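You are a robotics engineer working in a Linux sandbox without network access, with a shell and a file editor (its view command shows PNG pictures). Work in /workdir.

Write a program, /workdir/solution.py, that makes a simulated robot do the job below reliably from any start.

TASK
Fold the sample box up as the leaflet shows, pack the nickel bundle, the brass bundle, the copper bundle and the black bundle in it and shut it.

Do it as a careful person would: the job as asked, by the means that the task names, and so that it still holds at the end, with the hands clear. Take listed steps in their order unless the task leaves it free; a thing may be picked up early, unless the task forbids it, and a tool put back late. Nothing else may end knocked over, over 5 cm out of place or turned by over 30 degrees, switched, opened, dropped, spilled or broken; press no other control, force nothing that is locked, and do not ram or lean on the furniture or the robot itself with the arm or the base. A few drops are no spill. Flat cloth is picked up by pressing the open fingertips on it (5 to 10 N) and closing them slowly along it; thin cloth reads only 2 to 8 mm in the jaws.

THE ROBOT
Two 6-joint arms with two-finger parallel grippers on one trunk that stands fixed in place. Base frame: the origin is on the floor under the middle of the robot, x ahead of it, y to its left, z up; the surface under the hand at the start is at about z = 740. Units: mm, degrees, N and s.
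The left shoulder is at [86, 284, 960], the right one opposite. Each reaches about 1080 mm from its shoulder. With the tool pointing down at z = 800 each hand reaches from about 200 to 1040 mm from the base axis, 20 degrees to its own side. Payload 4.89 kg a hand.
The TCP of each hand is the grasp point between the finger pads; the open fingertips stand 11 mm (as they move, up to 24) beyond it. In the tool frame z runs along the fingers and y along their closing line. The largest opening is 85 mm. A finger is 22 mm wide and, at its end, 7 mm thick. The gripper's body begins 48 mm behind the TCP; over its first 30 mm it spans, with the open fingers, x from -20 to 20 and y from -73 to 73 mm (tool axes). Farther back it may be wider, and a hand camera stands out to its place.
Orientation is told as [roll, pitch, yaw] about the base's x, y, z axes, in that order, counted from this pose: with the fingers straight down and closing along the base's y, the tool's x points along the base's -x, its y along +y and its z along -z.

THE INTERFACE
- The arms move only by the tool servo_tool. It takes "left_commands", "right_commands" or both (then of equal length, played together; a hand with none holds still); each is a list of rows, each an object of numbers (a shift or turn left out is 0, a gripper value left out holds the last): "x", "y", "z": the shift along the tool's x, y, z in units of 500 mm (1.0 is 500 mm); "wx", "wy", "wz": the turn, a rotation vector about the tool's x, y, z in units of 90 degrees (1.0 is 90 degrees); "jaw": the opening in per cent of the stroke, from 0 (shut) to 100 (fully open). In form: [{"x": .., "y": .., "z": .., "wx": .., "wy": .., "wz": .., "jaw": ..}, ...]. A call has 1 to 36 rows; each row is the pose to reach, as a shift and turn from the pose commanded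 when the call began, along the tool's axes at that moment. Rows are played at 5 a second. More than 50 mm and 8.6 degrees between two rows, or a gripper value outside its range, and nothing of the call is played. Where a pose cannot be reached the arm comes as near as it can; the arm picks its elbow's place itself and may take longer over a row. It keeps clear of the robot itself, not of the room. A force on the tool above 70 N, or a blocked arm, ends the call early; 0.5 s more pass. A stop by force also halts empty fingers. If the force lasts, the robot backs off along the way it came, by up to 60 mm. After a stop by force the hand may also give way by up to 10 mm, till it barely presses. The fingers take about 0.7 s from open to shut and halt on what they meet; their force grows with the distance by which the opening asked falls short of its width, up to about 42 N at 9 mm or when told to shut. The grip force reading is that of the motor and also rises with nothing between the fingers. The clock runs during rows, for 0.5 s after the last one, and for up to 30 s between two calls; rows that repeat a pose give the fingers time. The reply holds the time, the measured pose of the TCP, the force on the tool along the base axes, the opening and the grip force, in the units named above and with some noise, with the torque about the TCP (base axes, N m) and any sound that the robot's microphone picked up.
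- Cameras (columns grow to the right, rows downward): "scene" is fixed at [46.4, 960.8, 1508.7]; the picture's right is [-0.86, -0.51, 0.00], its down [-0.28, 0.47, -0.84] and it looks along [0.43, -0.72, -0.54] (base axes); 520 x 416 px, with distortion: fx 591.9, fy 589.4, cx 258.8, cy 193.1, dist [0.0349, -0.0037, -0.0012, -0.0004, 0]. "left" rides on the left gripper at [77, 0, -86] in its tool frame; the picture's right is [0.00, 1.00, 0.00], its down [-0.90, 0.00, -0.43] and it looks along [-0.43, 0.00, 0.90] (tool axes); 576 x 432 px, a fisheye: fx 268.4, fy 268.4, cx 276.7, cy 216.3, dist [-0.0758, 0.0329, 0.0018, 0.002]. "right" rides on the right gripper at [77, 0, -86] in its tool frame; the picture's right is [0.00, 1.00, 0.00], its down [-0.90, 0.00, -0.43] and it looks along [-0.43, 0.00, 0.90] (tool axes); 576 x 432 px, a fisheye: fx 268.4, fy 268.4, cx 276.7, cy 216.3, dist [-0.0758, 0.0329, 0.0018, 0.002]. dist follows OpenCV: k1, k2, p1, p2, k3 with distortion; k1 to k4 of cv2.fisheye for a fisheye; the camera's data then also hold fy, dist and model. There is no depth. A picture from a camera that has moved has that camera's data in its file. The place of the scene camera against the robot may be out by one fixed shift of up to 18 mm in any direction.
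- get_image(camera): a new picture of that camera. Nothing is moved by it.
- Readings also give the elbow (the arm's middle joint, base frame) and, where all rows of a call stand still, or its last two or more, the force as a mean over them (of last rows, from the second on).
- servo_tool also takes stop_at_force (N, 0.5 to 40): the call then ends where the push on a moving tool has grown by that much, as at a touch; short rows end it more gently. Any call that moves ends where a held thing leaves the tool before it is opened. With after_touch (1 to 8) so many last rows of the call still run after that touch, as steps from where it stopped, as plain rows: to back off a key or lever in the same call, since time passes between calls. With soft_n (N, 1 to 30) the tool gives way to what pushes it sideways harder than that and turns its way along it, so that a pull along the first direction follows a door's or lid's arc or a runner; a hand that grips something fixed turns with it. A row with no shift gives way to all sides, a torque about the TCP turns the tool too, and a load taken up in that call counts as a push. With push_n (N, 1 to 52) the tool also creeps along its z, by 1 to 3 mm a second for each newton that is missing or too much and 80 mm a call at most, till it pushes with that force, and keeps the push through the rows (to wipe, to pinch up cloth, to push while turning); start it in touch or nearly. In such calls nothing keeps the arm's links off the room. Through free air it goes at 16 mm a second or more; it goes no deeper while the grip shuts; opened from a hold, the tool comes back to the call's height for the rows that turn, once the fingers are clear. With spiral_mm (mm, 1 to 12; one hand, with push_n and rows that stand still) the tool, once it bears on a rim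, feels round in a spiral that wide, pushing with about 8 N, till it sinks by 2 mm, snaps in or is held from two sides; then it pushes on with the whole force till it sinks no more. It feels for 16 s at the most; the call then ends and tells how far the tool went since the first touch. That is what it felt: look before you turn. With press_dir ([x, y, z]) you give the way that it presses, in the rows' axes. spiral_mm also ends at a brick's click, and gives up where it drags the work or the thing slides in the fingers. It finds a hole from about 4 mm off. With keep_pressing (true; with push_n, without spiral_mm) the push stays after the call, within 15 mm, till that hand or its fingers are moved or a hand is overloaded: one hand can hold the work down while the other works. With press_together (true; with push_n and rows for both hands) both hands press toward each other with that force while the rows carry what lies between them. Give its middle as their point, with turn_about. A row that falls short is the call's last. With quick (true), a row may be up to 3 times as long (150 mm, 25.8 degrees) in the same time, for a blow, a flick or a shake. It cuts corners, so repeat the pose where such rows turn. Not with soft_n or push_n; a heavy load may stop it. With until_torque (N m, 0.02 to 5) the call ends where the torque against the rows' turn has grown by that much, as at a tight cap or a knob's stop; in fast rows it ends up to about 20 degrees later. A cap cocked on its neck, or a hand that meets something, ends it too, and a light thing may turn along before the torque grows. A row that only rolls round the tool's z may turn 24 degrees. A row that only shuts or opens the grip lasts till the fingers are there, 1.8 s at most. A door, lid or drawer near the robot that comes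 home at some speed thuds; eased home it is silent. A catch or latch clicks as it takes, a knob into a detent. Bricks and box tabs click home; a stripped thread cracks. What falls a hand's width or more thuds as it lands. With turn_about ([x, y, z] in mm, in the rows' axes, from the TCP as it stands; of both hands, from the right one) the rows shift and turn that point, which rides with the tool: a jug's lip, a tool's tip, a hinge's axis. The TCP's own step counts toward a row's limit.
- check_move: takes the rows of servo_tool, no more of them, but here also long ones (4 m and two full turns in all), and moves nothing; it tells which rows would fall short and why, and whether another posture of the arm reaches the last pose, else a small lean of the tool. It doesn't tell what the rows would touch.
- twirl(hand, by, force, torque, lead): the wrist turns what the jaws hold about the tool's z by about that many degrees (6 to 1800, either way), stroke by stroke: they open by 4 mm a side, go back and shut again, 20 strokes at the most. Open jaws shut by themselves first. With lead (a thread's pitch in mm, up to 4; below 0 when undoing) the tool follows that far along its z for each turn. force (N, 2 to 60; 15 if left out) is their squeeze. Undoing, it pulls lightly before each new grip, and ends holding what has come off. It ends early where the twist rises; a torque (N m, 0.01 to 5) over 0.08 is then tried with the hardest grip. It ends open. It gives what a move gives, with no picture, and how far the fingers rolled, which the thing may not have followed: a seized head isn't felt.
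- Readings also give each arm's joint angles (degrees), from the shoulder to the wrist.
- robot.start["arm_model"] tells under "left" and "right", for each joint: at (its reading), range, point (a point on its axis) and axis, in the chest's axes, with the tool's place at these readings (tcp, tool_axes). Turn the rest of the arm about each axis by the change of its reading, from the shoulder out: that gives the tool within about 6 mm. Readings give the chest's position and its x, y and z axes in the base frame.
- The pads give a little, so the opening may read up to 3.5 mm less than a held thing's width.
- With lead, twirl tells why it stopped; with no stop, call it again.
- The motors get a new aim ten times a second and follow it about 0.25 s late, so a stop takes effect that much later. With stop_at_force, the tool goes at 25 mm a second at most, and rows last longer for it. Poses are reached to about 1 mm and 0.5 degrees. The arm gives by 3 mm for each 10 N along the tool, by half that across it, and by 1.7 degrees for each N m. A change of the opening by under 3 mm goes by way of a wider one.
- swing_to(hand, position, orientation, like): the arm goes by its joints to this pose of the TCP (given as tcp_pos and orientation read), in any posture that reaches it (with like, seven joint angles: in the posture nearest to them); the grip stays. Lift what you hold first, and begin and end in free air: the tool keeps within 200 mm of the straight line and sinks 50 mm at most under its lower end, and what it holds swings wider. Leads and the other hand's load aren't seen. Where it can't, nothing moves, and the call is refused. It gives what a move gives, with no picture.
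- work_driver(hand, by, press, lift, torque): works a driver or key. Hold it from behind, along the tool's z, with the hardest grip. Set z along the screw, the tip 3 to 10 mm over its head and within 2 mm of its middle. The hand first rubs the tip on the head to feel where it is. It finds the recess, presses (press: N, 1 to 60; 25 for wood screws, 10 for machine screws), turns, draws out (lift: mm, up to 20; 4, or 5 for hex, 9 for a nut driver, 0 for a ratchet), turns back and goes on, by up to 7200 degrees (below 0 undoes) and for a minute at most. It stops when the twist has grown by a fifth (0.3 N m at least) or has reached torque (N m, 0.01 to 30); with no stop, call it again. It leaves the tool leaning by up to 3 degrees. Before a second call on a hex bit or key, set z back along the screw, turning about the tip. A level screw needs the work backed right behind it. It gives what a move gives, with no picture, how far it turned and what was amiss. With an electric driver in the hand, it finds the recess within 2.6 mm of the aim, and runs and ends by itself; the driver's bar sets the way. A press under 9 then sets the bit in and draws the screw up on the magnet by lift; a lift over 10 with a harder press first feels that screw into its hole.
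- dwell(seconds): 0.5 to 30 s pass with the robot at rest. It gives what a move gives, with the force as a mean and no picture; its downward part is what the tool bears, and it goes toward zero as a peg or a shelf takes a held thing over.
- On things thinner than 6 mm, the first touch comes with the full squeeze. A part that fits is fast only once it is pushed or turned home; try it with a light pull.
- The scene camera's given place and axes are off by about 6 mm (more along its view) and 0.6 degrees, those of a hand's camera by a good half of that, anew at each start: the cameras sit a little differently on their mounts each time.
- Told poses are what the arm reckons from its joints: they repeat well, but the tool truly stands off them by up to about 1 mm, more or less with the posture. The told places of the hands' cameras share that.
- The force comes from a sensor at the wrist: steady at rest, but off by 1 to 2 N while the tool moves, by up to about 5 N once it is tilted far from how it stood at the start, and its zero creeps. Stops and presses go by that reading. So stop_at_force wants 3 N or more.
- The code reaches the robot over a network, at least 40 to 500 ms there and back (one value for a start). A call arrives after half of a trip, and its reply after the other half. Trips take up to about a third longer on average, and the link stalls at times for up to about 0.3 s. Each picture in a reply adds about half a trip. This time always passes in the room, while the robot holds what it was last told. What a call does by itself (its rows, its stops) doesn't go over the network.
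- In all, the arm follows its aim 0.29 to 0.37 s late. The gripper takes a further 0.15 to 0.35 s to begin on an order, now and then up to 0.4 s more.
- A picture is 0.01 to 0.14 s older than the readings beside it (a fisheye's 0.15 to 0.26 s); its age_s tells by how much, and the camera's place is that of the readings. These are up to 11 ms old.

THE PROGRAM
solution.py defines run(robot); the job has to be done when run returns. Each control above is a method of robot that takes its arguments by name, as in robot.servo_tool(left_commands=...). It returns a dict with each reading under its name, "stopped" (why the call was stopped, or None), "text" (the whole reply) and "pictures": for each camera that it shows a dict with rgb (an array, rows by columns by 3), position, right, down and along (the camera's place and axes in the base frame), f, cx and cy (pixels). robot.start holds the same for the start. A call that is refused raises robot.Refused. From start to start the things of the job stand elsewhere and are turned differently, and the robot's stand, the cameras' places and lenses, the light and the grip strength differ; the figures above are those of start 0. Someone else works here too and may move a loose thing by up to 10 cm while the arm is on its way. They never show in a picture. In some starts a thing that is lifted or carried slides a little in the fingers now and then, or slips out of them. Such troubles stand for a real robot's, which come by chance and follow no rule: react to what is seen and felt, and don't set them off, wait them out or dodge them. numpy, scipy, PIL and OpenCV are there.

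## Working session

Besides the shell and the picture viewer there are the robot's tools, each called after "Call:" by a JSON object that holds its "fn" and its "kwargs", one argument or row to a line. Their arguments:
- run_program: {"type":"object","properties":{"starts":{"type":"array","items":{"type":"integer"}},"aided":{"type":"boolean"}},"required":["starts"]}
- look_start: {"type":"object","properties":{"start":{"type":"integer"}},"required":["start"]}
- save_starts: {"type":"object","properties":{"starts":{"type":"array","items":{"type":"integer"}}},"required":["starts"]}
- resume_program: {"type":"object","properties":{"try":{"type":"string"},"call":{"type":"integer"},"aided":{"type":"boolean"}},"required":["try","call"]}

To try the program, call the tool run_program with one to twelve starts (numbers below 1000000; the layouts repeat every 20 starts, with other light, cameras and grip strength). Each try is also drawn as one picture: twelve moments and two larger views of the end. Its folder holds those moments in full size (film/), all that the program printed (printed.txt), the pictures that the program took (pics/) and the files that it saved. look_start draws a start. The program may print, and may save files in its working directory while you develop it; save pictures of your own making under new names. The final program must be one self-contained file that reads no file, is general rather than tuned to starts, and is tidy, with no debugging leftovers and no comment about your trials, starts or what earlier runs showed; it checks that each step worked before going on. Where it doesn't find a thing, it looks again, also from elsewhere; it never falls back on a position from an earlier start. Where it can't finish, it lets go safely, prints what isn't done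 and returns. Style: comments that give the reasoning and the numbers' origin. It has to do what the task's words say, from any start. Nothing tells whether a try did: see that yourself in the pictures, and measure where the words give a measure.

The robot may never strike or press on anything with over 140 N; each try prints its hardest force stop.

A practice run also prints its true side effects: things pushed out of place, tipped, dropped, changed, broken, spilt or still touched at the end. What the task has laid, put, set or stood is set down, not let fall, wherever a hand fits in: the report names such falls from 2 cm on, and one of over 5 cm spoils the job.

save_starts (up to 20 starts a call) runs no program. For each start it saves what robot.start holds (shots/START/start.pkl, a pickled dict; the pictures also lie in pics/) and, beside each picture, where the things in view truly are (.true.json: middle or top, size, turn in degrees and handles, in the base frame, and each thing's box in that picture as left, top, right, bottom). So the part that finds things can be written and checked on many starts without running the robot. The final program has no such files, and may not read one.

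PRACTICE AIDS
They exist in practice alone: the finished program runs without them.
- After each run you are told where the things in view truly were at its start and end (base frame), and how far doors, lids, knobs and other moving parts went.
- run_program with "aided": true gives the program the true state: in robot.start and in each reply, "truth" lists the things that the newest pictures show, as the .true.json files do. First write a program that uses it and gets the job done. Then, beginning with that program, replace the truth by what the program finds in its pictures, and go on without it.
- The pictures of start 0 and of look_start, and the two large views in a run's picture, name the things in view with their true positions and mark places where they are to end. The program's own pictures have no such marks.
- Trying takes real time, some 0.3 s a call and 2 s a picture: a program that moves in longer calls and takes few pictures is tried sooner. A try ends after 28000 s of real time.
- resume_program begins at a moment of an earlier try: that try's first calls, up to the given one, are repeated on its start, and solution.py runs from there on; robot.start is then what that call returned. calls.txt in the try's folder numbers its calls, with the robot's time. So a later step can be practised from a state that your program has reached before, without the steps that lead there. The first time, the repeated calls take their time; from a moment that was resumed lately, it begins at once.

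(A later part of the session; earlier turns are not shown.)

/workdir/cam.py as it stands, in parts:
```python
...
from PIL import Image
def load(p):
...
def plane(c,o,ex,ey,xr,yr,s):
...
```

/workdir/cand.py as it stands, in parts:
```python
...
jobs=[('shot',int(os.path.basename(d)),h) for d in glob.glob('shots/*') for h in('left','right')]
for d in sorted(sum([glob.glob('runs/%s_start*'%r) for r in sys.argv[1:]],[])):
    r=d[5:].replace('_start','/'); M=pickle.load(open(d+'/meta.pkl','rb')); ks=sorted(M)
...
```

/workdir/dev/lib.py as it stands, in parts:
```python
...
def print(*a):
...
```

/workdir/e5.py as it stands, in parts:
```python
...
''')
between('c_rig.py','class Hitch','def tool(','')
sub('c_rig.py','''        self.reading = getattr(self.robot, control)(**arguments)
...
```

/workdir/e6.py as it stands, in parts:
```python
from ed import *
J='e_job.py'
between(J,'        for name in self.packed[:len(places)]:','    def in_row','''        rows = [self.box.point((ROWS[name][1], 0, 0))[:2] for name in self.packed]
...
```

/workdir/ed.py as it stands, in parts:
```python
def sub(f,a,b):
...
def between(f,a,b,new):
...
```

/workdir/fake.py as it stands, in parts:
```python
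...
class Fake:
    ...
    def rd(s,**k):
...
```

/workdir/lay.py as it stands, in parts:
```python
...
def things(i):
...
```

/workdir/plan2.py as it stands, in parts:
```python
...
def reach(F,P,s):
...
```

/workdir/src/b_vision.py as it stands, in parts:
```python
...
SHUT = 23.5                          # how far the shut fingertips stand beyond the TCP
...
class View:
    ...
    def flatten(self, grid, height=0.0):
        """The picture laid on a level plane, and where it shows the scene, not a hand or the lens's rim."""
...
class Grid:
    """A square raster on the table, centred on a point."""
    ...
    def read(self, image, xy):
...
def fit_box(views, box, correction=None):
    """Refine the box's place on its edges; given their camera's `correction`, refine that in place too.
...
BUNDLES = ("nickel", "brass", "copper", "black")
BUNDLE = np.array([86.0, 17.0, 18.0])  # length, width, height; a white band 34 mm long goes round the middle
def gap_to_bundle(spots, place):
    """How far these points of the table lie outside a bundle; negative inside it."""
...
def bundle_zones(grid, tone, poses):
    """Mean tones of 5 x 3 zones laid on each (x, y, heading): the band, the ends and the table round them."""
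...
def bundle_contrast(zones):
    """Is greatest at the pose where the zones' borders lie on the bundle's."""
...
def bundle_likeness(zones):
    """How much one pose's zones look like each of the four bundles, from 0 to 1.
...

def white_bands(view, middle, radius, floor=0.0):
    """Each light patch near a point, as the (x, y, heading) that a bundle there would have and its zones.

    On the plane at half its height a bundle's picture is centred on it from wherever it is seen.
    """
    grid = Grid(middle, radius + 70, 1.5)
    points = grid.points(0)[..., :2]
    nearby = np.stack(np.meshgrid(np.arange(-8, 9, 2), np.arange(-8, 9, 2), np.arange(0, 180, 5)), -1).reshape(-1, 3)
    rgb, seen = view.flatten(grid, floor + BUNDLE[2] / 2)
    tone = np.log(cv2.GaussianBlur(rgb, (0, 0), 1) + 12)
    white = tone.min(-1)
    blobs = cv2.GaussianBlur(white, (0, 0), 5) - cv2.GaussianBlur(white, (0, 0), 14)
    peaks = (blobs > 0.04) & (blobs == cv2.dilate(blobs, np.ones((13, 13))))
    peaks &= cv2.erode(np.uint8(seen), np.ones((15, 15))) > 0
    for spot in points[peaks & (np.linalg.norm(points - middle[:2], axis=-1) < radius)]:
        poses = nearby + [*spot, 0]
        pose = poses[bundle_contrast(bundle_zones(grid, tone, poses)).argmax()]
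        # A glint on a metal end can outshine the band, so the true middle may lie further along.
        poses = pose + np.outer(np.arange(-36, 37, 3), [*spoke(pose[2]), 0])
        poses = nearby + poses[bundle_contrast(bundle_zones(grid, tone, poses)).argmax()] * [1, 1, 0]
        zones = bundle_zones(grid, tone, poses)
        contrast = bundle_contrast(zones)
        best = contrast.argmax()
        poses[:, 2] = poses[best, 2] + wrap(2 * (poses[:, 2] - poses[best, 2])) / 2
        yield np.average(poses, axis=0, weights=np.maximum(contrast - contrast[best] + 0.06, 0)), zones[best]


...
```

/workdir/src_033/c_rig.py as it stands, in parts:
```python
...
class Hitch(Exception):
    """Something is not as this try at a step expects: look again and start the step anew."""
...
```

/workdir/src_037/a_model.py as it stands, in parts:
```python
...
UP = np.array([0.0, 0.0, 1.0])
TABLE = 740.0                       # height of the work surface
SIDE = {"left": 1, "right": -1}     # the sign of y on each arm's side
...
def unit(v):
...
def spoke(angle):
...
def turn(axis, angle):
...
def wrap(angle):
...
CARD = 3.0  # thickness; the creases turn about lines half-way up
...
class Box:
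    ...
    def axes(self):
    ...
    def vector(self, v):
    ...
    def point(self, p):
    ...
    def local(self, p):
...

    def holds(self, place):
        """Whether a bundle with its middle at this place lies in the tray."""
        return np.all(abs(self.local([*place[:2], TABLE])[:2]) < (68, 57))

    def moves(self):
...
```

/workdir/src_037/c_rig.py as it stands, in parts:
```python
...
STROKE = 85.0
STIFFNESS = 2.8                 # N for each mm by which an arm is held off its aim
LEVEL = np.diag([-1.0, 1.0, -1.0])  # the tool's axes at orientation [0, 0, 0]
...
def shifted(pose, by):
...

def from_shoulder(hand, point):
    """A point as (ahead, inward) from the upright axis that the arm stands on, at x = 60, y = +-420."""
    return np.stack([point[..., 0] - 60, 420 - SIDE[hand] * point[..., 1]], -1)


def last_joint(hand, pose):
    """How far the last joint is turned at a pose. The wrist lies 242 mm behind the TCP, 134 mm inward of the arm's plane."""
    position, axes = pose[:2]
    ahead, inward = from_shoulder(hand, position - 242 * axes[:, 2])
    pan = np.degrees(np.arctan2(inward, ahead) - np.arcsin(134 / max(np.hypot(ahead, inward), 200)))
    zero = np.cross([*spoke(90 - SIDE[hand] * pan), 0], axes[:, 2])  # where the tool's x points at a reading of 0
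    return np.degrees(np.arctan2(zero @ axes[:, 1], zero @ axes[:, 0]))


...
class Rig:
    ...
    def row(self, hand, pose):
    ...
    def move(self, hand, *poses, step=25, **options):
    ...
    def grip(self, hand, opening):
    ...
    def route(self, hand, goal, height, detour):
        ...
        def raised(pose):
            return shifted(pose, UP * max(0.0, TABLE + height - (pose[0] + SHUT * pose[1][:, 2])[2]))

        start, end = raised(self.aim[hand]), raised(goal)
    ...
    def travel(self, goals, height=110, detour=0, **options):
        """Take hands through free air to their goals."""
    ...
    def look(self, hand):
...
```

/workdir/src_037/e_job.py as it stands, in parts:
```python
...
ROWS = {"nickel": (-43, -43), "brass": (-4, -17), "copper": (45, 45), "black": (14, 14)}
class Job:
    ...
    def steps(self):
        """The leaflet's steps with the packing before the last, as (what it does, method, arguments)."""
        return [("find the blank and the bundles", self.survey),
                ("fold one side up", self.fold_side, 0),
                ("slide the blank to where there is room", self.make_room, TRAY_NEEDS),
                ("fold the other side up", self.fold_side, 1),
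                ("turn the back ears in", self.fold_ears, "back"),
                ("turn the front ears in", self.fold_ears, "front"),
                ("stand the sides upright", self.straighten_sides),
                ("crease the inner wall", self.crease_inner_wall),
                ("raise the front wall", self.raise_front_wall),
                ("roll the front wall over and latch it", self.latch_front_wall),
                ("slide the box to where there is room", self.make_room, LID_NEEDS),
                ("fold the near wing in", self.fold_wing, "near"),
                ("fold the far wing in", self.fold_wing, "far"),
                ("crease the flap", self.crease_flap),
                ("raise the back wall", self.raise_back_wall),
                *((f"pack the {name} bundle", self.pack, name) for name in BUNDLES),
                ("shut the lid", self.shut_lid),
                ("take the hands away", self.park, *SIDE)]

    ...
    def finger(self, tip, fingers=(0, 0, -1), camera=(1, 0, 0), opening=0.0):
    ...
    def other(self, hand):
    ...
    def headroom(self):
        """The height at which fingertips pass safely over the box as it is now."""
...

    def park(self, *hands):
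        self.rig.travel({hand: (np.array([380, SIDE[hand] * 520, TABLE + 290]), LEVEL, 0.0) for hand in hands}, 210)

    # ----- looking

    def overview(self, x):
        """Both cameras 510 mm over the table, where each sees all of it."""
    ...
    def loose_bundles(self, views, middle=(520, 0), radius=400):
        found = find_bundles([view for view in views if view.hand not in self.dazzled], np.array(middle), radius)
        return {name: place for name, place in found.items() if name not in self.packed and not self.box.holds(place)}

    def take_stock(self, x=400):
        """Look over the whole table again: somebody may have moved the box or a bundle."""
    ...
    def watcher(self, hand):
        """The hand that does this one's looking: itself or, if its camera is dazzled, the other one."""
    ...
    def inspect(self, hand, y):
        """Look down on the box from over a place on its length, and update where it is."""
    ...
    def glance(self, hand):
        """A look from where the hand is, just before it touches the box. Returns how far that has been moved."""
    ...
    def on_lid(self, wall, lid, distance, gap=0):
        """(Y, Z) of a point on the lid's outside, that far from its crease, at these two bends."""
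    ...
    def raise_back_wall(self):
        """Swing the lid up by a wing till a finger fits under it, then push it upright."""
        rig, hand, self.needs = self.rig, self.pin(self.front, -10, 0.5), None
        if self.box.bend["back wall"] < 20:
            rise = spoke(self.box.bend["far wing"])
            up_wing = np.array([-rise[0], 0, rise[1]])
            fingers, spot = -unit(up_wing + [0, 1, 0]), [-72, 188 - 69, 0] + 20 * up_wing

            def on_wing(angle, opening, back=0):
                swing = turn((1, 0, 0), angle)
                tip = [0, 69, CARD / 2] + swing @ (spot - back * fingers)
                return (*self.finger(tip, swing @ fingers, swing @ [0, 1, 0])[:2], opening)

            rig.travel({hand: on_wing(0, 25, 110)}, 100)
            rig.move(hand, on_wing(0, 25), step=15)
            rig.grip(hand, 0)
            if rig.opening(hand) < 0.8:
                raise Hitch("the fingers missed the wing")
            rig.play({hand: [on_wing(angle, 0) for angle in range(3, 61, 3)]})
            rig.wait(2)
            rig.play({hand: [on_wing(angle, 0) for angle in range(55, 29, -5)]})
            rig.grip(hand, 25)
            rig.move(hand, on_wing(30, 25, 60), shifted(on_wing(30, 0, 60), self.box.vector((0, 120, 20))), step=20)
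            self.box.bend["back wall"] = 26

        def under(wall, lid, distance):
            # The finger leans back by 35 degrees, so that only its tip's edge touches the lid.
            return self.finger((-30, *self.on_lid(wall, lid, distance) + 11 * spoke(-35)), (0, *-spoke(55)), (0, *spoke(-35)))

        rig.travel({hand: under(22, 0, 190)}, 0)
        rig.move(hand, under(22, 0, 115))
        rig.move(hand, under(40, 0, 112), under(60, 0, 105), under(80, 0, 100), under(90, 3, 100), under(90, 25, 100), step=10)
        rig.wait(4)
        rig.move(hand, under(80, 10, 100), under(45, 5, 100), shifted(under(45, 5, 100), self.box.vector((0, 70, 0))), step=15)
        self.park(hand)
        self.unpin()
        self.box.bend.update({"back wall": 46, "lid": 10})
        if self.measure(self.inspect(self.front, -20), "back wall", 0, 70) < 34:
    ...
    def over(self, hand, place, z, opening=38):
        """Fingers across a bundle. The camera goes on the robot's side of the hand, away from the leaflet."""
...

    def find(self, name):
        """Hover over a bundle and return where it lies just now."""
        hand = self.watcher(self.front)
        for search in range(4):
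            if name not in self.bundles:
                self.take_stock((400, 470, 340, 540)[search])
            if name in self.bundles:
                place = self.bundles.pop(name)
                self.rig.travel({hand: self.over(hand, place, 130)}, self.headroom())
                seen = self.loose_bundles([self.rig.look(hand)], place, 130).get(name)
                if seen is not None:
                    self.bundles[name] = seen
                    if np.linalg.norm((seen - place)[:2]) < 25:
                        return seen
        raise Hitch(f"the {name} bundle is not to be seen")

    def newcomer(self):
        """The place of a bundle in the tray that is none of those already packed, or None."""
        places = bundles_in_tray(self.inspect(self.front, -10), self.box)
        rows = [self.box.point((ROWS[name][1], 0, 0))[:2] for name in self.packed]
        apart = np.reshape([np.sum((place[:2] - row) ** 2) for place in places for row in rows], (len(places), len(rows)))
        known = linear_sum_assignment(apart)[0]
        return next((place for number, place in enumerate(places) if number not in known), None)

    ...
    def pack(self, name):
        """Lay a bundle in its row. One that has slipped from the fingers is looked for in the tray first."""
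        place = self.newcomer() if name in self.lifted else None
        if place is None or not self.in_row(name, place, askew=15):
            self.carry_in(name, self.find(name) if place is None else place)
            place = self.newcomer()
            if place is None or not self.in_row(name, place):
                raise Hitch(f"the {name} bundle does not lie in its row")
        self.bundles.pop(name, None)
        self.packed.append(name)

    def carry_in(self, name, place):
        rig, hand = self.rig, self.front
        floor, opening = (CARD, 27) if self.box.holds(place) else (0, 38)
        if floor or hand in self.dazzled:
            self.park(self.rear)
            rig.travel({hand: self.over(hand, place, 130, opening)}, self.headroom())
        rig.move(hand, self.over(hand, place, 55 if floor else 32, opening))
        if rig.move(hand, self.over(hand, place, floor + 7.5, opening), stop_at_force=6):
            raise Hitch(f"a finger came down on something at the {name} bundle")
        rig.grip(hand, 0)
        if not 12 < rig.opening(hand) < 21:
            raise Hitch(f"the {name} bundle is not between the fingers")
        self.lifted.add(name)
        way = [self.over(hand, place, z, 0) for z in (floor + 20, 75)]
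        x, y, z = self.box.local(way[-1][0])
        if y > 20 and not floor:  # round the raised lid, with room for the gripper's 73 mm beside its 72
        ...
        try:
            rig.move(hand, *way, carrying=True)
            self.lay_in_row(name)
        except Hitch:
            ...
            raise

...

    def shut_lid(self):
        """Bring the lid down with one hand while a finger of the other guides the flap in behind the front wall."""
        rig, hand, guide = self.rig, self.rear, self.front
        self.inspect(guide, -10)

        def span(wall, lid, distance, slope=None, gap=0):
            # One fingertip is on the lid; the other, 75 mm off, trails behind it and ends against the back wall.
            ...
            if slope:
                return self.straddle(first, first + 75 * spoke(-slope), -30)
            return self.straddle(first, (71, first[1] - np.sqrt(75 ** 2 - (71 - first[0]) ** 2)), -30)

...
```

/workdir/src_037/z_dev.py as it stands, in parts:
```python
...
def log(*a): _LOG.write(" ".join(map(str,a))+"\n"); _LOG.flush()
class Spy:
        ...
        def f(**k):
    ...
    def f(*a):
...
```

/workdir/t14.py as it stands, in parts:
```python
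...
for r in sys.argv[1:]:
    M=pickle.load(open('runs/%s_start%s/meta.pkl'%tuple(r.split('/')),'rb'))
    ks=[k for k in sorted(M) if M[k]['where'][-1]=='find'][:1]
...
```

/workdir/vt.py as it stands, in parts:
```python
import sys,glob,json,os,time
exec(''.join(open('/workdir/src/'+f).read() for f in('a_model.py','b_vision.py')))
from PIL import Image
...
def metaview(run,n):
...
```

View /workdir/pics/t.png

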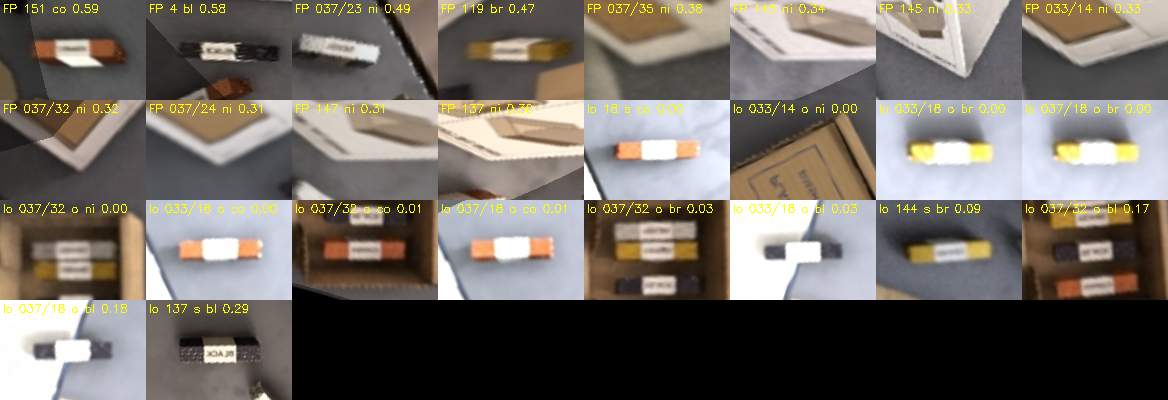

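```bash
cd /workdir && python - <<'E'
from ed import *
between('b_vision.py','def white_bands',None,'''def bundle_tones(view, grid, floor):
    """Log tones on the plane at half a bundle's height, where its picture is centred on it from wherever it is seen."""
    rgb, seen = view.flatten(grid, floor + BUNDLE[2] / 2)
    return np.log(cv2.GaussianBlur(rgb, (0, 0), 1) + 12), cv2.erode(np.uint8(seen), np.ones((15, 15))) > 0


def fit_bundle(grid, tone, spot):
    """The (x, y, heading) that a bundle with its band near this spot would have, and its zones."""
    nearby = np.stack(np.meshgrid(np.arange(-8, 9, 2), np.arange(-8, 9, 2), np.arange(0, 180, 5)), -1).reshape(-1, 3)
    poses = nearby + [*spot, 0]
    pose = poses[bundle_contrast(bundle_zones(grid, tone, poses)).argmax()]
    # A glint on a metal end can outshine the band, so the true middle may lie further along.
    poses = pose + np.outer(np.arange(-36, 37, 3), [*spoke(pose[2]), 0])
    poses = nearby + poses[bundle_contrast(bundle_zones(grid, tone, poses)).argmax()] * [1, 1, 0]
    zones = bundle_zones(grid, tone, poses)
    contrast = bundle_contrast(zones)
    best = contrast.argmax()
    poses[:, 2] = poses[best, 2] + wrap(2 * (poses[:, 2] - poses[best, 2])) / 2
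    return np.average(poses, axis=0, weights=np.maximum(contrast - contrast[best] + 0.06, 0)), zones[best]


def white_bands(view, middle, radius):
    """A bundle fitted to each light patch of a band's size near a point."""
    grid = Grid(middle, radius + 70, 1.5)
    tone, seen = bundle_tones(view, grid, 0)
    points, white = grid.points(0)[..., :2], tone.min(-1)
    blobs = cv2.GaussianBlur(white, (0, 0), 5) - cv2.GaussianBlur(white, (0, 0), 14)
    peaks = seen & (blobs > 0.04) & (blobs == cv2.dilate(blobs, np.ones((13, 13))))
    return [fit_bundle(grid, tone, spot) for spot in points[peaks & (np.linalg.norm(points - middle[:2], axis=-1) < radius)]]


def find_bundles(views, middle, radius):
    """The bundles on the table near a point, as {name: (x, y, heading)}. The view from most nearly above counts most."""
    found = [(place, bundle_likeness(zones) * unit(view.eye - [*place[:2], TABLE])[2])
             for view in views for place, zones in white_bands(view, middle, radius)]
    places, gains = [], []
    for place, gain in sorted(found, key=lambda f: -f[1].max()):
        if all(np.linalg.norm(place[:2] - other[:2]) > 14 for other in places):
            places.append(place)
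            gains.append(gain)
    gains = np.reshape(gains, (-1, len(BUNDLES)))
    return {BUNDLES[b]: places[p] for p, b in zip(*linear_sum_assignment(-gains)) if gains[p, b] > 0.3}


def bundles_in_tray(view, box):
    """The (x, y, heading) of the bundles in the tray, where a band is over twice as light in blue as the card.

    Their bands may touch, so they are taken one by one, each from the lightest spot that is not yet explained.
    """
    grid = Grid(box.place, 160, 1.5)
    tone, seen = bundle_tones(view, grid, CARD)
    points, blue, places = grid.points(0)[..., :2], cv2.GaussianBlur(tone[..., 2], (0, 0), 3), []
    left = seen & box.holds(points)
    limit = np.median(blue[left]) + 0.7 if left.any() else 0
    left &= blue > limit
    while left.any():
        spot = points[left][blue[left].argmax()]
        place, zones = fit_bundle(grid, tone, spot)
        left &= np.linalg.norm(points - spot, axis=-1) > 10
        if box.holds(place[:2]) and zones[2, 1, 2] > limit and all(gap_to_bundle(place[:2], p) > 3 for p in places):
            places.append(place)
            left &= gap_to_bundle(points, place) > 3
    return places
''')
sub('a_model.py','''    def holds(self, place):
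        """Whether a bundle with its middle at this place lies in the tray."""
        return np.all(abs(self.local([*place[:2], TABLE])[:2]) < (68, 57))
''','''    def holds(self, spots):
        """Whether these (x, y) lie within the tray."""
        return np.all(abs((spots - self.place[:2]) @ self.axes()[:2, :2].T) < (68, 57), axis=-1)
''')
sub('e_job.py','not self.box.holds(place)}','not self.box.holds(place[:2])}')
sub('e_job.py','if self.box.holds(place) else','if self.box.holds(place[:2]) else')
E
cat > t12.py <<'E'
from vt import *
from multiprocessing import Pool
def one(r):
    M=pickle.load(open('runs/%s_start%s/meta.pkl'%tuple(r.split('/')),'rb')); o=r
    ks=[k for k,m in M.items() if m['where'][-2:] in(['raise_back_wall','inspect'],['newcomer','inspect'],['pack','inspect'])]
    for n in ks:
        v,b,m=metaview(r,n); b,q=fit_box([v],b); t0=time.time()
        P=bundles_in_tray(v,b); tr=[np.array(t['centre'][:2]) for t in m['T'].values() if t and b.holds(np.array(t['centre'][:2]))]
        e=[min([np.linalg.norm(p[:2]-t) for t in tr]+[99]) for p in P]
        o+=' | %d/%d e%.0f a%.0f'%(len(P),len(tr),max(e+[0]),max([abs(wrap(2*(p[2]-b.place[2]))/2) for p in P]+[0]))+('!' if len(P)!=len(tr) else '')
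    return o
rs=[d[5:].replace('_start','/') for r in sys.argv[1:] for d in sorted(glob.glob('runs/%s_start*'%r))]
for o in Pool(2).map(one,rs): print(o)
E
time python t12.py 033 037
```

```text
033/1 | 0/0 e0 a0
033/10
033/14 | 0/0 e0 a0
033/17 | 0/0 e0 a0
033/18
033/3
033/5 | 0/0 e0 a0
033/6 | 0/0 e0 a0
037/18 | 0/0 e0 a0 | 1/1 e1 a1 | 2/2 e2 a1 | 3/3 e3 a2 | 4/4 e3 a4
037/23 | 0/0 e0 a0
037/24
037/27 | 0/0 e0 a0 | 1/1 e2 a2 | 2/2 e2 a3
037/28 | 0/0 e0 a0
037/29 | 0/0 e0 a0 | 1/1 e1 a2 | 2/2 e2 a2 | 3/3 e2 a2 | 4/4 e2 a2
037/31 | 0/0 e0 a0 | 1/1 e0 a0 | 2/2 e1 a2 | 3/3 e3 a2 | 4/4 e3 a3
037/32 | 0/0 e0 a0 | 1/1 e1 a1 | 2/2 e2 a1 | 3/3 e4 a1 | 4/4 e3 a2 | 4/4 e4 a3 | 4/4 e4 a2 | 4/4 e3 a1
037/33 | 0/0 e0 a0 | 1/1 e2 a1 | 2/2 e1 a3 | 3/3 e3 a3 | 4/4 e3 a4
037/35
037/36
037/39 | 0/0 e0 a0 | 1/1 e2 a1 | 2/2 e2 a6 | 3/3 e3 a6 | 4/4 e2 a6
real	0m10.723s
user	0m18.779s
sys	0m2.204s
```

```bash
cd /workdir && cat > t18.py <<'E'
from lay import *
for i in range(20):
    T=things(i); b=T['sample box']; lid=np.sin(np.radians(b['yaw']+90))>0; front=-1 if lid else 1
    o='%2d box %4d %4d yaw %4d front %s'%(i,*b['centre'][:2],b['yaw'],'R' if lid else 'L')
    for n in('nickel','brass','copper','black'):
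        c=np.array(T[n+' bundle']['centre'][:2]); o+=' | %s %d,%4d F%d R%d'%(n[:2],*c,np.linalg.norm(c-[60,420*front]),np.linalg.norm(c-[60,-420*front]))
    print(o)
E
python t18.py; W=200 ./P 037/27 17 30
```

```text
 0 box  458  -19 yaw  -35 front R | ni 695, 134 F842 R696 | br 644, 275 F907 R601 | co 718,-100 F731 R838 | bl 636,-118 F650 R788
 1 box  464 -105 yaw  -21 front R | ni 689, 156 F852 R682 | br 673,  67 F782 R707 | co 654,-177 F641 R842 | bl 631,-284 F586 R906
 2 box  441    5 yaw  176 front L | ni 536, 225 F514 R801 | br 590, 111 F613 R750 | co 600, -64 F725 R646 | bl 555,-167 F767 R555
 3 box  343   58 yaw    8 front R | ni 507, 214 F775 R492 | br 538, -18 F624 R648 | co 554,-268 F516 R846 | bl 496,-168 F503 R732
 4 box  363  173 yaw  177 front L | ni 571, 245 F540 R838 | br 544, 133 F562 R734 | co 531, -67 F677 R588 | bl 585, -39 F697 R648
 5 box  342   21 yaw  159 front L | ni 520, 228 F498 R794 | br 549,  56 F609 R682 | co 545, -91 F704 R586 | bl 524,-238 F805 R498
 6 box  383  -55 yaw  179 front L | ni 600, 191 F586 R815 | br 575,  21 F651 R678 | co 580, -63 F709 R630 | bl 545,-246 F823 R515
 7 box  463   38 yaw -174 front L | ni 704, 108 F715 R832 | br 687, -34 F774 R736 | co 636,-275 F902 R593 | bl 665,-164 F840 R656
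 8 box  397  156 yaw -171 front L | ni 610, 283 F566 R892 | br 592, 197 F576 R814 | co 584, -35 F693 R650 | bl 565,-181 F785 R558
 9 box  453   95 yaw -160 front L | ni 662, 274 F619 R918 | br 707,  31 F754 R788 | co 667, -75 F783 R698 | bl 633,-191 F837 R617
10 box  455  182 yaw  172 front L | ni 668,   4 F736 R741 | br 632, 128 F642 R792 | co 583, -46 F700 R642 | bl 616,-153 F798 R616
11 box  336   80 yaw -175 front L | ni 538, 266 F502 R836 | br 577, 124 F595 R750 | co 522, -17 F635 R613 | bl 545,-126 F730 R567
12 box  398  -57 yaw  158 front L | ni 514, 191 F508 R761 | br 639,  70 F676 R758 | co 664, -49 F764 R708 | bl 618,-213 F843 R595
13 box  446   -1 yaw  153 front L | ni 673, 295 F625 R941 | br 676,  54 F716 R777 | co 646, -51 F751 R692 | bl 590,-180 F800 R581
14 box  409   65 yaw -180 front L | ni 597, 134 F608 R771 | br 594, -41 F705 R654 | co 669,-220 F883 R641 | bl 597,-122 F762 R614
15 box  365  -40 yaw  157 front L | ni 596, 188 F584 R810 | br 565,  80 F608 R710 | co 619,   1 F698 R699 | bl 540,-181 F769 R536
16 box  411   92 yaw  160 front L | ni 607, 133 F617 R777 | br 584,  -4 F674 R669 | co 596,-103 F748 R622 | bl 565,-206 F804 R548
17 box  323  -87 yaw -174 front L | ni 605, -73 F734 R646 | br 496, 109 F535 R685 | co 621, 100 F645 R764 | bl 580,-174 F789 R575
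18 box  331   -7 yaw  174 front L | ni 535, 246 F505 R818 | br 555,  40 F624 R675 | co 578,-176 F789 R572 | bl 469,-243 F779 R445
19 box  488   83 yaw -164 front L | ni 688,  46 F730 R782 | br 680, -94 F805 R700 | co 653, 228 F623 R878 | bl 643,-199 F850 R623
== step 17 call 287 pack the copper bundle  [696s/1569]
#288 700s find:1235  F(-121.4,313.2,213.1) F(0,-1,0) j38.0 |   left hand OOR: row 11 (row 11: joint 3 at its end (1 is at the shoulder); short by 21.0 mm and 4.0 degrees)
!! HITCH the left hand cannot reach where it has to go
#289 701s withdraw:904  F(-121.4,313.0,216.6) F(1,-0,0) j58.0 |  
#290 702s withdraw:905  F(-121.4,313.0,216.6) F(0,-0,0) j58.0 |  
#291 703s withdraw:905  R(157.5,545.8,266.6) F(-0,1,-1) |  
#292 704s overview:758  F(-120.9,311.8,225.9) F(1,0,-0) j58.0 R(157.5,545.9,266.6) F(0,0,-0) |   left hand OOR: row 1 (row 1: joint 3 at its end (1 is at the shoulder); short by 29.0 mm and 0.0 degree
#293 706s withdraw:904  F(-120.9,311.8,231.7) F(0,-0,-1) j78.0 |  
#294 707s withdraw:905  F(-120.9,311.8,231.7) F(0,-0,-1) j78.0 |  
#295 708s withdraw:905  R(157.5,545.9,266.6) F(0,1,-0) |  
#296 709s overview:758  F(-120.5,310.2,240.4) F(0,0,0) j78.0 R(157.5,545.8,266.6) F(0,1,0) |   left hand OOR: row 1 (row 1: joint 3 at its end (1 is at the shoulder); short by 20.0 mm and 0.0 degrees)
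#297 710s withdraw:904  F(-120.5,310.1,243.0) F(0,0,-0) j84.8 |  
#298 711s withdraw:905  F(-120.5,310.1,243.0) F(1,0,-0) j84.8 |  
#299 712s withdraw:905  R(157.5,545.9,266.6) F(-0,1,0) |  
#300 714s overview:758  F(-118.9,308.1,252.6) F(1,-0,-0) j84.8 R(157.5,545.8,266.6) F(0,1,-0) |   left hand OOR: row 1 (row 1: joint 3 at its end (1 is at the shoulder); short by 11.0 mm and 0.0 degre
#301 714s withdraw:904  F(-118.9,308.3,252.7) F(1,-0,-0) j84.8 |  
#302 716s withdraw:905  F(-118.9,308.3,252.7) F(1,-0,-0) j84.8 |  
#303 717s withdraw:905  R(157.5,545.9,266.6) F(1,1,-0) |  
!! FAILED pack the copper bundle Hitch('the left hand cannot reach where it has to go') 
== end {'FRW': 89, 'WT': 78, 'IW': 100, 'BW': 45, 'LID': 11, 'FLAP': 52, 'NS': 88, 'NFE': 90, 'NBE': 90, 'NW': 98, 'FS': 88, 'FFE': 90, 'FBE': 87, 'FW': 96} [('ni', array([-49.2,   0.2,  12. ])), ('br
```

```bash
cd /workdir && cat fake.py plan2.py; for s in 24 35 36; do W=230 ./P 037/$s 14 9 | tail -5; done
```

```text
# dry run without physics: catches coding errors and too-long rows
import sys,numpy as np,pickle
from scipy.spatial.transform import Rotation as Ro
src=open('solution.py').read(); G={}; import os; os.makedirs('/tmp/fk',exist_ok=True); os.chdir('/tmp/fk'); exec(compile(src,'solution.py','exec'),G)
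L=G['LEVEL']
class Fake:
    class Refused(Exception): pass
    def __init__(s,place):
        s.p={'left':(np.array([600,300,1000.]),L),'right':(np.array([600,-300,1000.]),L)}; s.j={'left':85,'right':85}; s.t=0; s.F=np.zeros(3); s.start=s.rd(); s.place=place; s.worst={}
    def rd(s,**k):
        r=dict(time_s=s.t,stopped=None,text='heard: click',pictures={'left':None,'right':None})
        for h,(p,R) in s.p.items(): r.update({h+'_tcp_pos':p,h+'_orientation':Ro.from_matrix(R@L).as_euler('xyz',degrees=True),h+'_contact_force':s.F,h+'_opening':s.j[h]})
        return r
    def servo_tool(s,**k):
        import traceback; names=[x.name for x in traceback.extract_stack()]
        for h in s.p:
            rows=k.get(h+'_commands')
            if not rows: continue
            assert len(rows)<=36; p0,R0=s.p[h]
            for r in rows:
                p=p0+R0@np.array([r['x'],r['y'],r['z']])*500; R=R0@Ro.from_rotvec(np.array([r['wx'],r['wy'],r['wz']])*np.pi/2).as_matrix()
                d=np.linalg.norm(p-s.p[h][0]); a=np.degrees(Ro.from_matrix(s.p[h][1].T@R).magnitude())
                assert d<50 and a<8.6,(d,a); s.p[h]=(p,R)
                if 'jaw' in r: s.j[h]=r['jaw']*.85
            if 'grip' in names and s.j[h]==0: s.j[h]=17 if 'pack' in names else 9 if 'latch_front_wall' in names else 3
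            n=len(rows)
            s.F=np.zeros(3)
            if 'lift_edge' in names and s.p[h][0][2]<765:
                f=sys._getframe()
                while f.f_code.co_name!='lift_edge': f=f.f_back
                s.F=f.f_locals['self'].box.vector(f.f_locals['out'])*15
        s.t+=n*.2+.8; return s.rd()
    def dwell(s,seconds): s.t+=seconds; return s.rd()
    def get_image(s,camera): s.t+=1; return s.rd()
    def check_move(s,**k): return s.rd()
for place in((410,65,270),(458,-19,55)):
    class V:
        def __init__(s,p,h,*a): s.hand=h; s.eye=np.zeros(3)
    G['View']=V; G['search_box']=lambda *a:place; G['_fit']=lambda v,b,*a,**k:(b,1)
    G['_mb']=lambda v,b,n,a:80 if 'side' in n else b.bend[n]
    G['_fb']=lambda *a:{n:np.array([620,150-100*i,40*i+.5]) for i,n in enumerate(G['BUNDLES'])}
    G['_bt']=lambda v,b:[np.r_[b.point((G['ROWS'][n][1],0,0))[:2],b.place[2]] for n in G['BUNDLES'] if n in G['SPY'].job.lifted]
    G['_fit']=lambda v,b,*a,**k:(b,0 if len(v)==4 and v[0].hand in sys.argv else 1)
    G['run'](Fake(place))
print(''.join(l for l in open('log.txt') if l[:4] in('== D','!! H','!! F') or l[0] not in '# =' or l.startswith('  File'))[:5000])
from lay import *
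import sys
exec(open('plan.py').read().split('for i in range(20)')[0].split('import sys')[1])
def reach(F,P,s):
    W=world(F,P); return np.minimum(W[...,0]-180,np.linalg.norm(W-[60,420*s],axis=-1)-280).min(-1)
ear=float(sys.argv[1])
TR=np.vstack([rect(-149,-76,-14,44),rect(-125,120,-128,128),rect(-72,72,-163,-69),rect(-14,14,-189,-160)])
LD=np.vstack([rect(-137,-72,168,214),rect(-122,108,100,225),rect(-60,60,240,276),rect(-49,-21,276,305),rect(-100,80,-72,100)])
TRr=np.array([(145,30),(ear,115),(0,162)]); TRf=np.array([(0,-170),(ear,-115),(38,-296),(38,-230)])
LDr=np.array([(126,182),(118,200),(83,240),(60,264),(-35,295),(-72,375),(-100,420)]); LDf=np.array([(0,-130)])
for i in range(20):
    T=things(i); b=T['sample box']; x,y=b['centre'][:2]; yaw=b['yaw']; s=1 if abs(yaw)<90 else -1
    dx,dy,da=[a.ravel() for a in np.meshgrid(np.arange(-30,101,10),np.arange(-84,85,12),np.arange(-32,33,4))]
    G=frames(x+dx,y+dy,yaw+da); o='%2d (%d,%d,%d) near %3.0f'%(i,x,y,(yaw+90)%180-90,reach(frames(np.array(x),np.array(y),np.array(yaw)),TRr[:1],s))
    ct,cl=clear(G,TR[::2],T),clear(G,LD[::2],T); rt=np.minimum(reach(G,TRr,s),reach(G,TRf,-s)); rl=np.minimum(reach(G,LDr,s),reach(G,LDf,-s))
    for nm,c,r in(('both',np.minimum(ct,cl),np.minimum(rt,rl)),('tray',ct,rt),('lid',cl,rl)):
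        cost=np.hypot(dx,dy)/30+abs(da)/20+np.maximum(0,14-c)**2/10+np.maximum(0,12-r)**2/10
        k=cost.argmin(); o+=' | %s %4d %4d %3d c%3.0f r%3.0f'%(nm,dx[k],dy[k],da[k],c[k],r[k])
    print(o)
#223 497s glance:841 LOOK |  
  fit 0.99 [370.6 154.8 258.1] err(-0.4,-0.9,0.1)
#224 499s pin:867  F(0.4,-10.1,60.3) F(1,1,-0) |  
#225 502s pin:868  F(0.2,-10.3,11.4) F(1,1,0) |  
#226 503s pin:871  F(0.2,-10.4,7.4) F(1,1,1) |  
#251 588s pin:864  F(0.5,-9.4,109.4) F(-0,0,-1) |  
#252 588s glance:841 LOOK |  
  fit 0.88 [398.9  14.2 260.1] err(0.1,-0.2,0.1)
#253 590s pin:867  F(0.2,-9.6,59.8) F(-1,0,-1) |  
#254 593s pin:868  F(0.1,-10.1,11.1) F(-0,0,-0) |  
#223 496s pin:864  F(0.6,-10.1,109.7) F(1,-0,-0) |  
#224 496s glance:841 LOOK |  
  fit 0.96 [402.8  95.3 258.9] err(0.5,-1.2,0.9)
#225 498s pin:867  F(-0.3,-9.9,60.4) F(1,-1,0) |  
#226 500s pin:868  F(-0.3,-10.3,11.0) F(2,-1,0) |  
```

```bash
cd /workdir && python - <<'E'
from ed import *
# raise_back_wall: keep the wrist away from the arm's base
between('e_job.py','''            rise = spoke(self.box.bend["far wing"])''','''            rig.move(hand, on_wing(0, 25), step=15)''','''            fingers, spot = -unit([0, 1, 1]), np.array([-72, 188 - 69, 20])  # from the back wall's crease

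            def on_wing(angle, opening, back=0):
                swing = turn((1, 0, 0), angle)
                tip = [0, 69, CARD / 2] + swing @ (spot - back * fingers)
                return (*self.finger(tip, swing @ fingers, swing @ [0, 1, 0])[:2], opening)

            rig.travel({hand: on_wing(0, 25, 45)}, 80)
''')
sub('e_job.py','self.finger((-30, *self.on_lid(wall, lid, distance)','self.finger((-50, *self.on_lid(wall, lid, distance)')
sub('e_job.py','under(22, 0, 190)}, 0)','under(22, 0, 155)}, 0)')
sub('e_job.py','first + 75 * spoke(-slope), -30)','first + 75 * spoke(-slope), -45)')
sub('e_job.py','(71 - first[0]) ** 2)), -30)','(71 - first[0]) ** 2)), -45)')
# reach clamp in routes
sub('c_rig.py','''def last_joint(hand, pose):''','''def within_reach(hand, pose):
    """Draw a pose toward the arm's axis till the wrist, 242 mm behind the TCP, is no farther out than it can go."""
    out = from_shoulder(hand, pose[0] - 242 * pose[1][:, 2])
    ahead, inward = unit(out) * max(0, np.linalg.norm(out) - REACH)
    return shifted(pose, [-ahead, SIDE[hand] * inward, 0])


def last_joint(hand, pose):''')
sub('c_rig.py','''"""How far the last joint is turned at a pose. The wrist lies 242 mm behind the TCP, 134 mm inward of the arm's plane."""''','''"""How far the last joint is turned at a pose. The wrist lies 134 mm inward of the arm's plane."""''')
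sub('c_rig.py','''STIFFNESS = 2.8 ''','''REACH = 850.0                   # of a wrist from its arm's axis, with the fingertips up to 250 mm over the table
STIFFNESS = 2.8 ''')
sub('c_rig.py','''            return shifted(pose, UP * max(0.0, TABLE + height - (pose[0] + SHUT * pose[1][:, 2])[2]))
''','''            return within_reach(hand, shifted(pose, UP * max(0.0, TABLE + height - (pose[0] + SHUT * pose[1][:, 2])[2])))
''')
sub('e_job.py','''    def park(self, *hands):
        self.rig.travel({hand: (np.array([380, SIDE[hand] * 520, TABLE + 290]), LEVEL, 0.0) for hand in hands}, 210)
''','''    def park(self, *hands):
        goals = {hand: (np.array([380, SIDE[hand] * 520, TABLE + 290]), LEVEL, 0.0) for hand in hands}
        goals = {hand: goal for hand, goal in goals.items() if np.linalg.norm(self.rig.pose(hand)[0] - goal[0]) > 10}
        if goals:
            self.rig.travel(goals, 210)
''')
between('e_job.py','    def find(self, name):','    def shut_lid(self):','''    def fetcher(self, place):
        """The front hand packs, as the lid is not in its way, unless the bundle is out of its reach."""
        return self.front if np.linalg.norm(from_shoulder(self.front, place)) < REACH else self.rear

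    def hover(self, hand, place, opening=38):
        self.park(self.other(hand))
        pose = within_reach(hand, self.over(hand, place, 130, opening))
        self.rig.travel({hand: pose}, self.headroom() if np.linalg.norm(pose[0] - self.rig.aim[hand][0]) > 30 else 0)

    def find(self, name):
        """Hover over a bundle and return where it lies just now."""
        for search in range(5):
            if name not in self.bundles:
                self.take_stock((400, 470, 340, 540, 400)[search])
            if name in self.bundles:
                place = self.bundles.pop(name)
                hand = self.watcher(self.fetcher(place))
                self.hover(hand, place)
                seen = self.loose_bundles([self.rig.look(hand)], place, 130).get(name)
                if seen is not None:
                    self.bundles[name] = seen
                    if np.linalg.norm((seen - place)[:2]) < 25:
                        return seen
        raise Hitch(f"the {name} bundle is not to be seen")

    def newcomer(self, hand):
        """The place of a bundle in the tray that is none of those already packed, or None."""
        places = bundles_in_tray(self.inspect(hand, -10), self.box)
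        rows = [self.box.point((ROWS[name][1], 0, 0))[:2] for name in self.packed]
        apart = np.reshape([np.sum((place[:2] - row) ** 2) for place in places for row in rows], (len(places), len(rows)))
        known = linear_sum_assignment(apart)[0]
        return next((place for number, place in enumerate(places) if number not in known), None)

    def in_row(self, name, place, askew=90):
        off = self.box.local([*place[:2], TABLE])[:2] - (ROWS[name][1], 2)
        return np.all(abs(off) < (13, 17)) and abs(wrap(2 * (place[2] - self.box.place[2]))) <= 2 * askew

    def pack(self, name):
        """Lay a bundle in its row. One that has slipped from the fingers is looked for in the tray first."""
        place = self.newcomer(self.front) if name in self.lifted else None
        if place is None or not self.in_row(name, place, askew=15):
            place = self.find(name) if place is None else place
            hand = self.fetcher(place)
            self.carry_in(hand, name, place)
            place = self.newcomer(hand)
            if place is None or not self.in_row(name, place):
                raise Hitch(f"the {name} bundle does not lie in its row")
        self.bundles.pop(name, None)
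        self.packed.append(name)

    def carry_in(self, hand, name, place):
        rig = self.rig
        floor, opening = (CARD, 27) if self.box.holds(place[:2]) else (0, 38)
        self.hover(hand, place, opening)
        rig.move(hand, self.over(hand, place, 55 if floor else 32, opening))
        if rig.move(hand, self.over(hand, place, floor + 7.5, opening), stop_at_force=6):
            raise Hitch(f"a finger came down on something at the {name} bundle")
        rig.grip(hand, 0)
        if not 12 < rig.opening(hand) < 21:
            raise Hitch(f"the {name} bundle is not between the fingers")
        self.lifted.add(name)
        way = [self.over(hand, place, z, 0) for z in (floor + 20, 75)]
        x, y, z = self.box.local(way[-1][0])
        if y > 20 and not floor:  # round the raised lid, with room for the gripper's 73 mm beside its 72
            way += [(self.box.point((np.copysign(max(abs(x), 175), x), to, z)), way[-1][1], 0) for to in (y, -10)]
        try:
            rig.move(hand, *way, carrying=True)
            self.lay_in_row(hand, name)
        except Hitch:
            if rig.opening(hand) > 12:  # still held: put it back rather than let it fall
                rig.travel({hand: way[-1]}, 75, carrying=True)
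                rig.move(hand, *way[::-1], carrying=True)
                rig.move(hand, self.over(hand, place, floor + 5, 0), step=5, stop_at_force=4)
            raise

    def lay_in_row(self, hand, name):
        """Lower the held bundle till it is felt to lie on the tray's floor, and let go."""
        rig, (entry, row) = self.rig, ROWS[name]

        def at(x, z, opening=0):
            return (*self.finger((x, 3, z), camera=(0, -1, 0), opening=BUNDLE[1])[:2], opening)

        def lower(x, z):
            rig.move(hand, at(x, z), step=5, stop_at_force=4, carrying=True)
            if rig.tip(hand)[2] > TABLE + 25:  # it is 10.5 on the floor, 28.5 on another bundle
                raise Hitch(f"the {name} bundle does not go down into its row")

        rig.travel({hand: at(entry, 100)}, 75, carrying=True)
        self.glance(hand)
        rig.move(hand, at(entry, 100), at(entry, 64), carrying=True)
        if entry != row:
            lower(entry, 13.5)
            rig.move(hand, *(shifted(rig.aim[hand], self.box.vector((to - entry, 0, 1))) for to in (row - 2, row)),
                     step=5, carrying=True)
        lower(row, 7)
        if rig.opening(hand) < 12:
            raise Hitch(f"the {name} bundle has slipped out of the fingers")
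        rig.grip(hand, 21.5)
        rig.move(hand, at(row, 130, 21.5), step=20)

''')
sub('e_job.py','''        rig, hand, guide = self.rig, self.rear, self.front
        self.inspect(guide, -10)
''','''        rig, hand, guide = self.rig, self.rear, self.front
        self.park(hand)
        self.inspect(guide, -10)
''')
E
cat > fake2.py <<'E'
# dry run over the true layouts: least wrist distances and hand-to-hand gaps
import sys,json,glob
src=open('/workdir/fake.py').read().split('for place in((410')[0]; exec(src)
import traceback
def things(i):
    T={}
    for f in glob.glob('/workdir/shots/%d/pics/*.true.json'%i):
        for t in json.load(open(f))['things']: T[t['name']]=t
    return T
class F2(Fake):
    def servo_tool(s,**k):
        names=[x.name for x in traceback.extract_stack()]; step=names[names.index('attempt')+2]
        for h in s.p:
            p0,R0=s.p[h]
            for r in k.get(h+'_commands') or []:
                p=p0+R0@np.array([r['x'],r['y'],r['z']])*500; R=R0@Ro.from_rotvec(np.array([r['wx'],r['wy'],r['wz']])*np.pi/2).as_matrix()
                w=p-242*R[:,2]; rad=np.linalg.norm(G['from_shoulder'](h,w)); lj=abs(G['last_joint'](h,(p,R)))
                loc=G['SPY'].job.box.local(w) if G['SPY'].job.box else w
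                for key,v in(('r',rad),('x',w[0]),('R',-rad),('j',-lj)):
                    if step!='survey' and (key not in s.worst or v<s.worst[key][0]): s.worst[key]=(v,step[:12],'%d,%d,%d'%tuple(loc))
                if step in('raise_back_wall','shut_lid') and (step not in s.worst or rad<s.worst[step][0]): s.worst[step]=(rad,'','%d,%d,%d'%tuple(loc))
        r=Fake.servo_tool(s,**k)
        for h in s.p:
            if k.get(h+'_commands') and ('lay_in_row' in names or 'carry_in' in names) and s.j[h]==0: s.j[h]=17
        return s.rd()
for i in ([int(a) for a in sys.argv[1:]] or range(20)):
    T=things(i); b=T['sample box']; place=(*b['centre'][:2],b['yaw']+90)
    class V:
        def __init__(s,p,h,*a): s.hand=h; s.eye=np.zeros(3)
    G['View']=V; G['search_box']=lambda *a:place; G['_fit']=lambda v,b,*a,**k:(b,1)
    G['_mb']=lambda v,b,n,a:80 if 'side' in n else b.bend[n]
    G['_fb']=lambda *a:{n:np.array([*T[n+' bundle']['centre'][:2],T[n+' bundle']['yaw']+90]) for n in G['BUNDLES']}
    G['_bt']=lambda v,b:[np.r_[b.point((G['ROWS'][n][1],0,0))[:2],b.place[2]] for n in G['BUNDLES'] if n in G['SPY'].job.lifted]
    pos=open('log.txt').seek(0,2); f=F2(place); G['run'](f); lg=open('log.txt'); lg.seek(pos); lg=lg.read()
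    print(i,*[l[6:].replace('. ',' ').replace('.]',']') for l in lg.split('\n') if l.startswith('  move')],*[l for l in lg.split('\n') if l.startswith('!!')][:1],'|',*['%s %d %s(%s)'%(k[:5],abs(v[0]),*v[1:]) for k,v in f.worst.items()])
E
./mk && time python fake2.py
```

```text
0  [ 0  0 16]  [0 0 0] | r 300 latch_front_(37,-291,304) x 320 fold_ears(110,-103,375) R 843 pack(-174,221,340) j 168 latch_front_(-118,108,358) raise 335 (249,484,531) shut_ 335 (249,484,531)
1  [ 0  0 12]  [0 0 0] | r 322 latch_front_(38,-291,313) x 335 fold_side(138,0,375) R 809 pack(-181,-9,340) j 165 latch_front_(-118,108,358) raise 335 (180,604,531) shut_ 335 (180,604,531)
2  [-24  14   4]  [  0   0 -12] | r 299 fold_wing(80,262,283) x 256 fold_wing(125,182,375) R 785 fold_side(-63,240,420) j 162 latch_front_(-118,108,358) raise 320 (-49,414,285) shut_ 308 (-44,443,302)
3  [0 0 0]  [  0 -84 -16] | r 296 fold_wing(85,253,284) x 206 fold_side(138,0,375) R 797 pack(-174,260,340) j 161 latch_front_(-118,108,358) raise 335 (39,545,531) shut_ 334 (0,-182,411)
4  [ 12 -14 -32]  [ 0  0 24] | r 290 shut_lid(-69,515,383) x 217 fold_wing(125,182,375) R 697 pack(-243,154,477) j 131 fold_side(0,-169,332) raise 305 (-92,534,490) shut_ 290 (-69,515,383)
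5  [0 0 0]  [24 14 16] | r 285 fold_wing(80,262,283) x 202 fold_ears(109,104,375) R 805 pack(-181,258,477) j 138 latch_front_(-118,108,358) raise 320 (-54,451,471) shut_ 312 (-44,443,302)
6  [-12   0   0]  [ 0 84  0] | r 293 fold_wing(80,262,283) x 242 fold_wing(125,182,375) R 823 pack(-178,271,436) j 168 latch_front_(-118,108,358) raise 334 (-23,526,521) shut_ 335 (-18,548,531)
7  [0 0 0]  [0 0 0] | r 335 fold_side(140,546,532) x 325 fold_side(138,0,375) R 840 pack(-179,222,477) j 168 latch_front_(-118,108,358) raise 335 (140,546,531) shut_ 335 (140,546,531)
8  [ 24 -14  -4]  [  0   0 -12] | r 297 latch_front_(38,-291,313) x 260 fold_side(137,0,375) R 785 pack(-182,303,477) j 156 latch_front_(-118,108,358) raise 331 (-41,619,520) shut_ 331 (-41,605,484)
9  [ 0  0 -8]  [0 0 0] | r 299 latch_front_(37,-291,313) x 323 fold_side(138,0,375) R 869 pack(-174,317,340) j 168 latch_front_(-118,108,358) raise 335 (199,586,531) shut_ 335 (199,586,531)
10  [-12  14   0]  [ 0  0 -8] | r 307 fold_ears(109,-103,375) x 272 fold_wing(125,182,375) R 798 pack(-262,287,477) j 140 latch_front_(-118,108,358) raise 320 (-105,595,503) shut_ 309 (-90,587,441)
11  [ 12 -14 -16]  [0 0 8] | r 299 fold_wing(80,262,283) x 198 fold_side(138,0,375) R 730 pack(-206,181,477) j 143 latch_front_(-118,108,358) raise 318 (-55,486,486) shut_ 311 (-46,465,336)
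12  [0 0 0]  [24 28 16] | r 289 fold_wing(80,262,283) x 257 fold_ears(110,104,375) R 843 pack(-214,162,477) j 150 latch_front_(-118,108,358) raise 335 (-9,492,531) shut_ 335 (-9,492,531)
13  [0 0 0]  [ 0  0 12] | r 304 fold_wing(80,262,283) x 277 fold_wing(125,182,375) R 800 pack(-185,135,477) j 139 latch_front_(-118,108,358) raise 327 (-49,414,285) shut_ 315 (-44,443,302)
14  [0 0 0]  [ 0  0 -4] | r 317 latch_front_(37,-291,313) x 271 fold_side(137,0,375) R 787 pack(-279,-9,340) j 157 latch_front_(-118,108,358) raise 335 (-15,570,526) shut_ 335 (-11,585,531)
15  [0 0 0]  [24 56 16] | r 285 fold_wing(80,262,283) x 223 fold_ears(109,104,375) R 775 fold_side(-120,209,420) j 145 latch_front_(-118,108,358) raise 326 (-52,456,481) shut_ 319 (-44,443,302)
16  [-12   0   0]  [0 0 8] | r 295 shut_lid(-59,489,369) x 238 fold_wing(125,181,375) R 804 pack(-224,256,477) j 134 latch_front_(-118,108,358) raise 311 (-76,493,485) shut_ 295 (-59,489,369)
17  [36 14  0]  [12 84 -4] | r 291 fold_wing(80,262,283) x 185 fold_side(138,0,375) R 815 fold_side(-30,248,420) j 171 latch_front_(-118,108,358) raise 335 (9,530,532) shut_ 335 (9,530,532)
18  [12  0  0]  [24 56  0] | r 294 fold_wing(80,262,283) x 193 fold_side(137,0,375) R 806 pack(-174,279,340) j 156 latch_front_(-118,108,358) raise 316 (-57,455,471) shut_ 306 (-45,443,302)
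19  [0 0 0]  [  0   0 -12] | r 318 latch_front_(38,-291,313) x 353 fold_ears(110,-104,375) R 805 pack(-179,189,477) j 167 latch_front_(-118,108,358) raise 335 (149,593,531) shut_ 335 (149,593,532)
real	0m35.318s
user	0m35.086s
sys	0m0.296s
```

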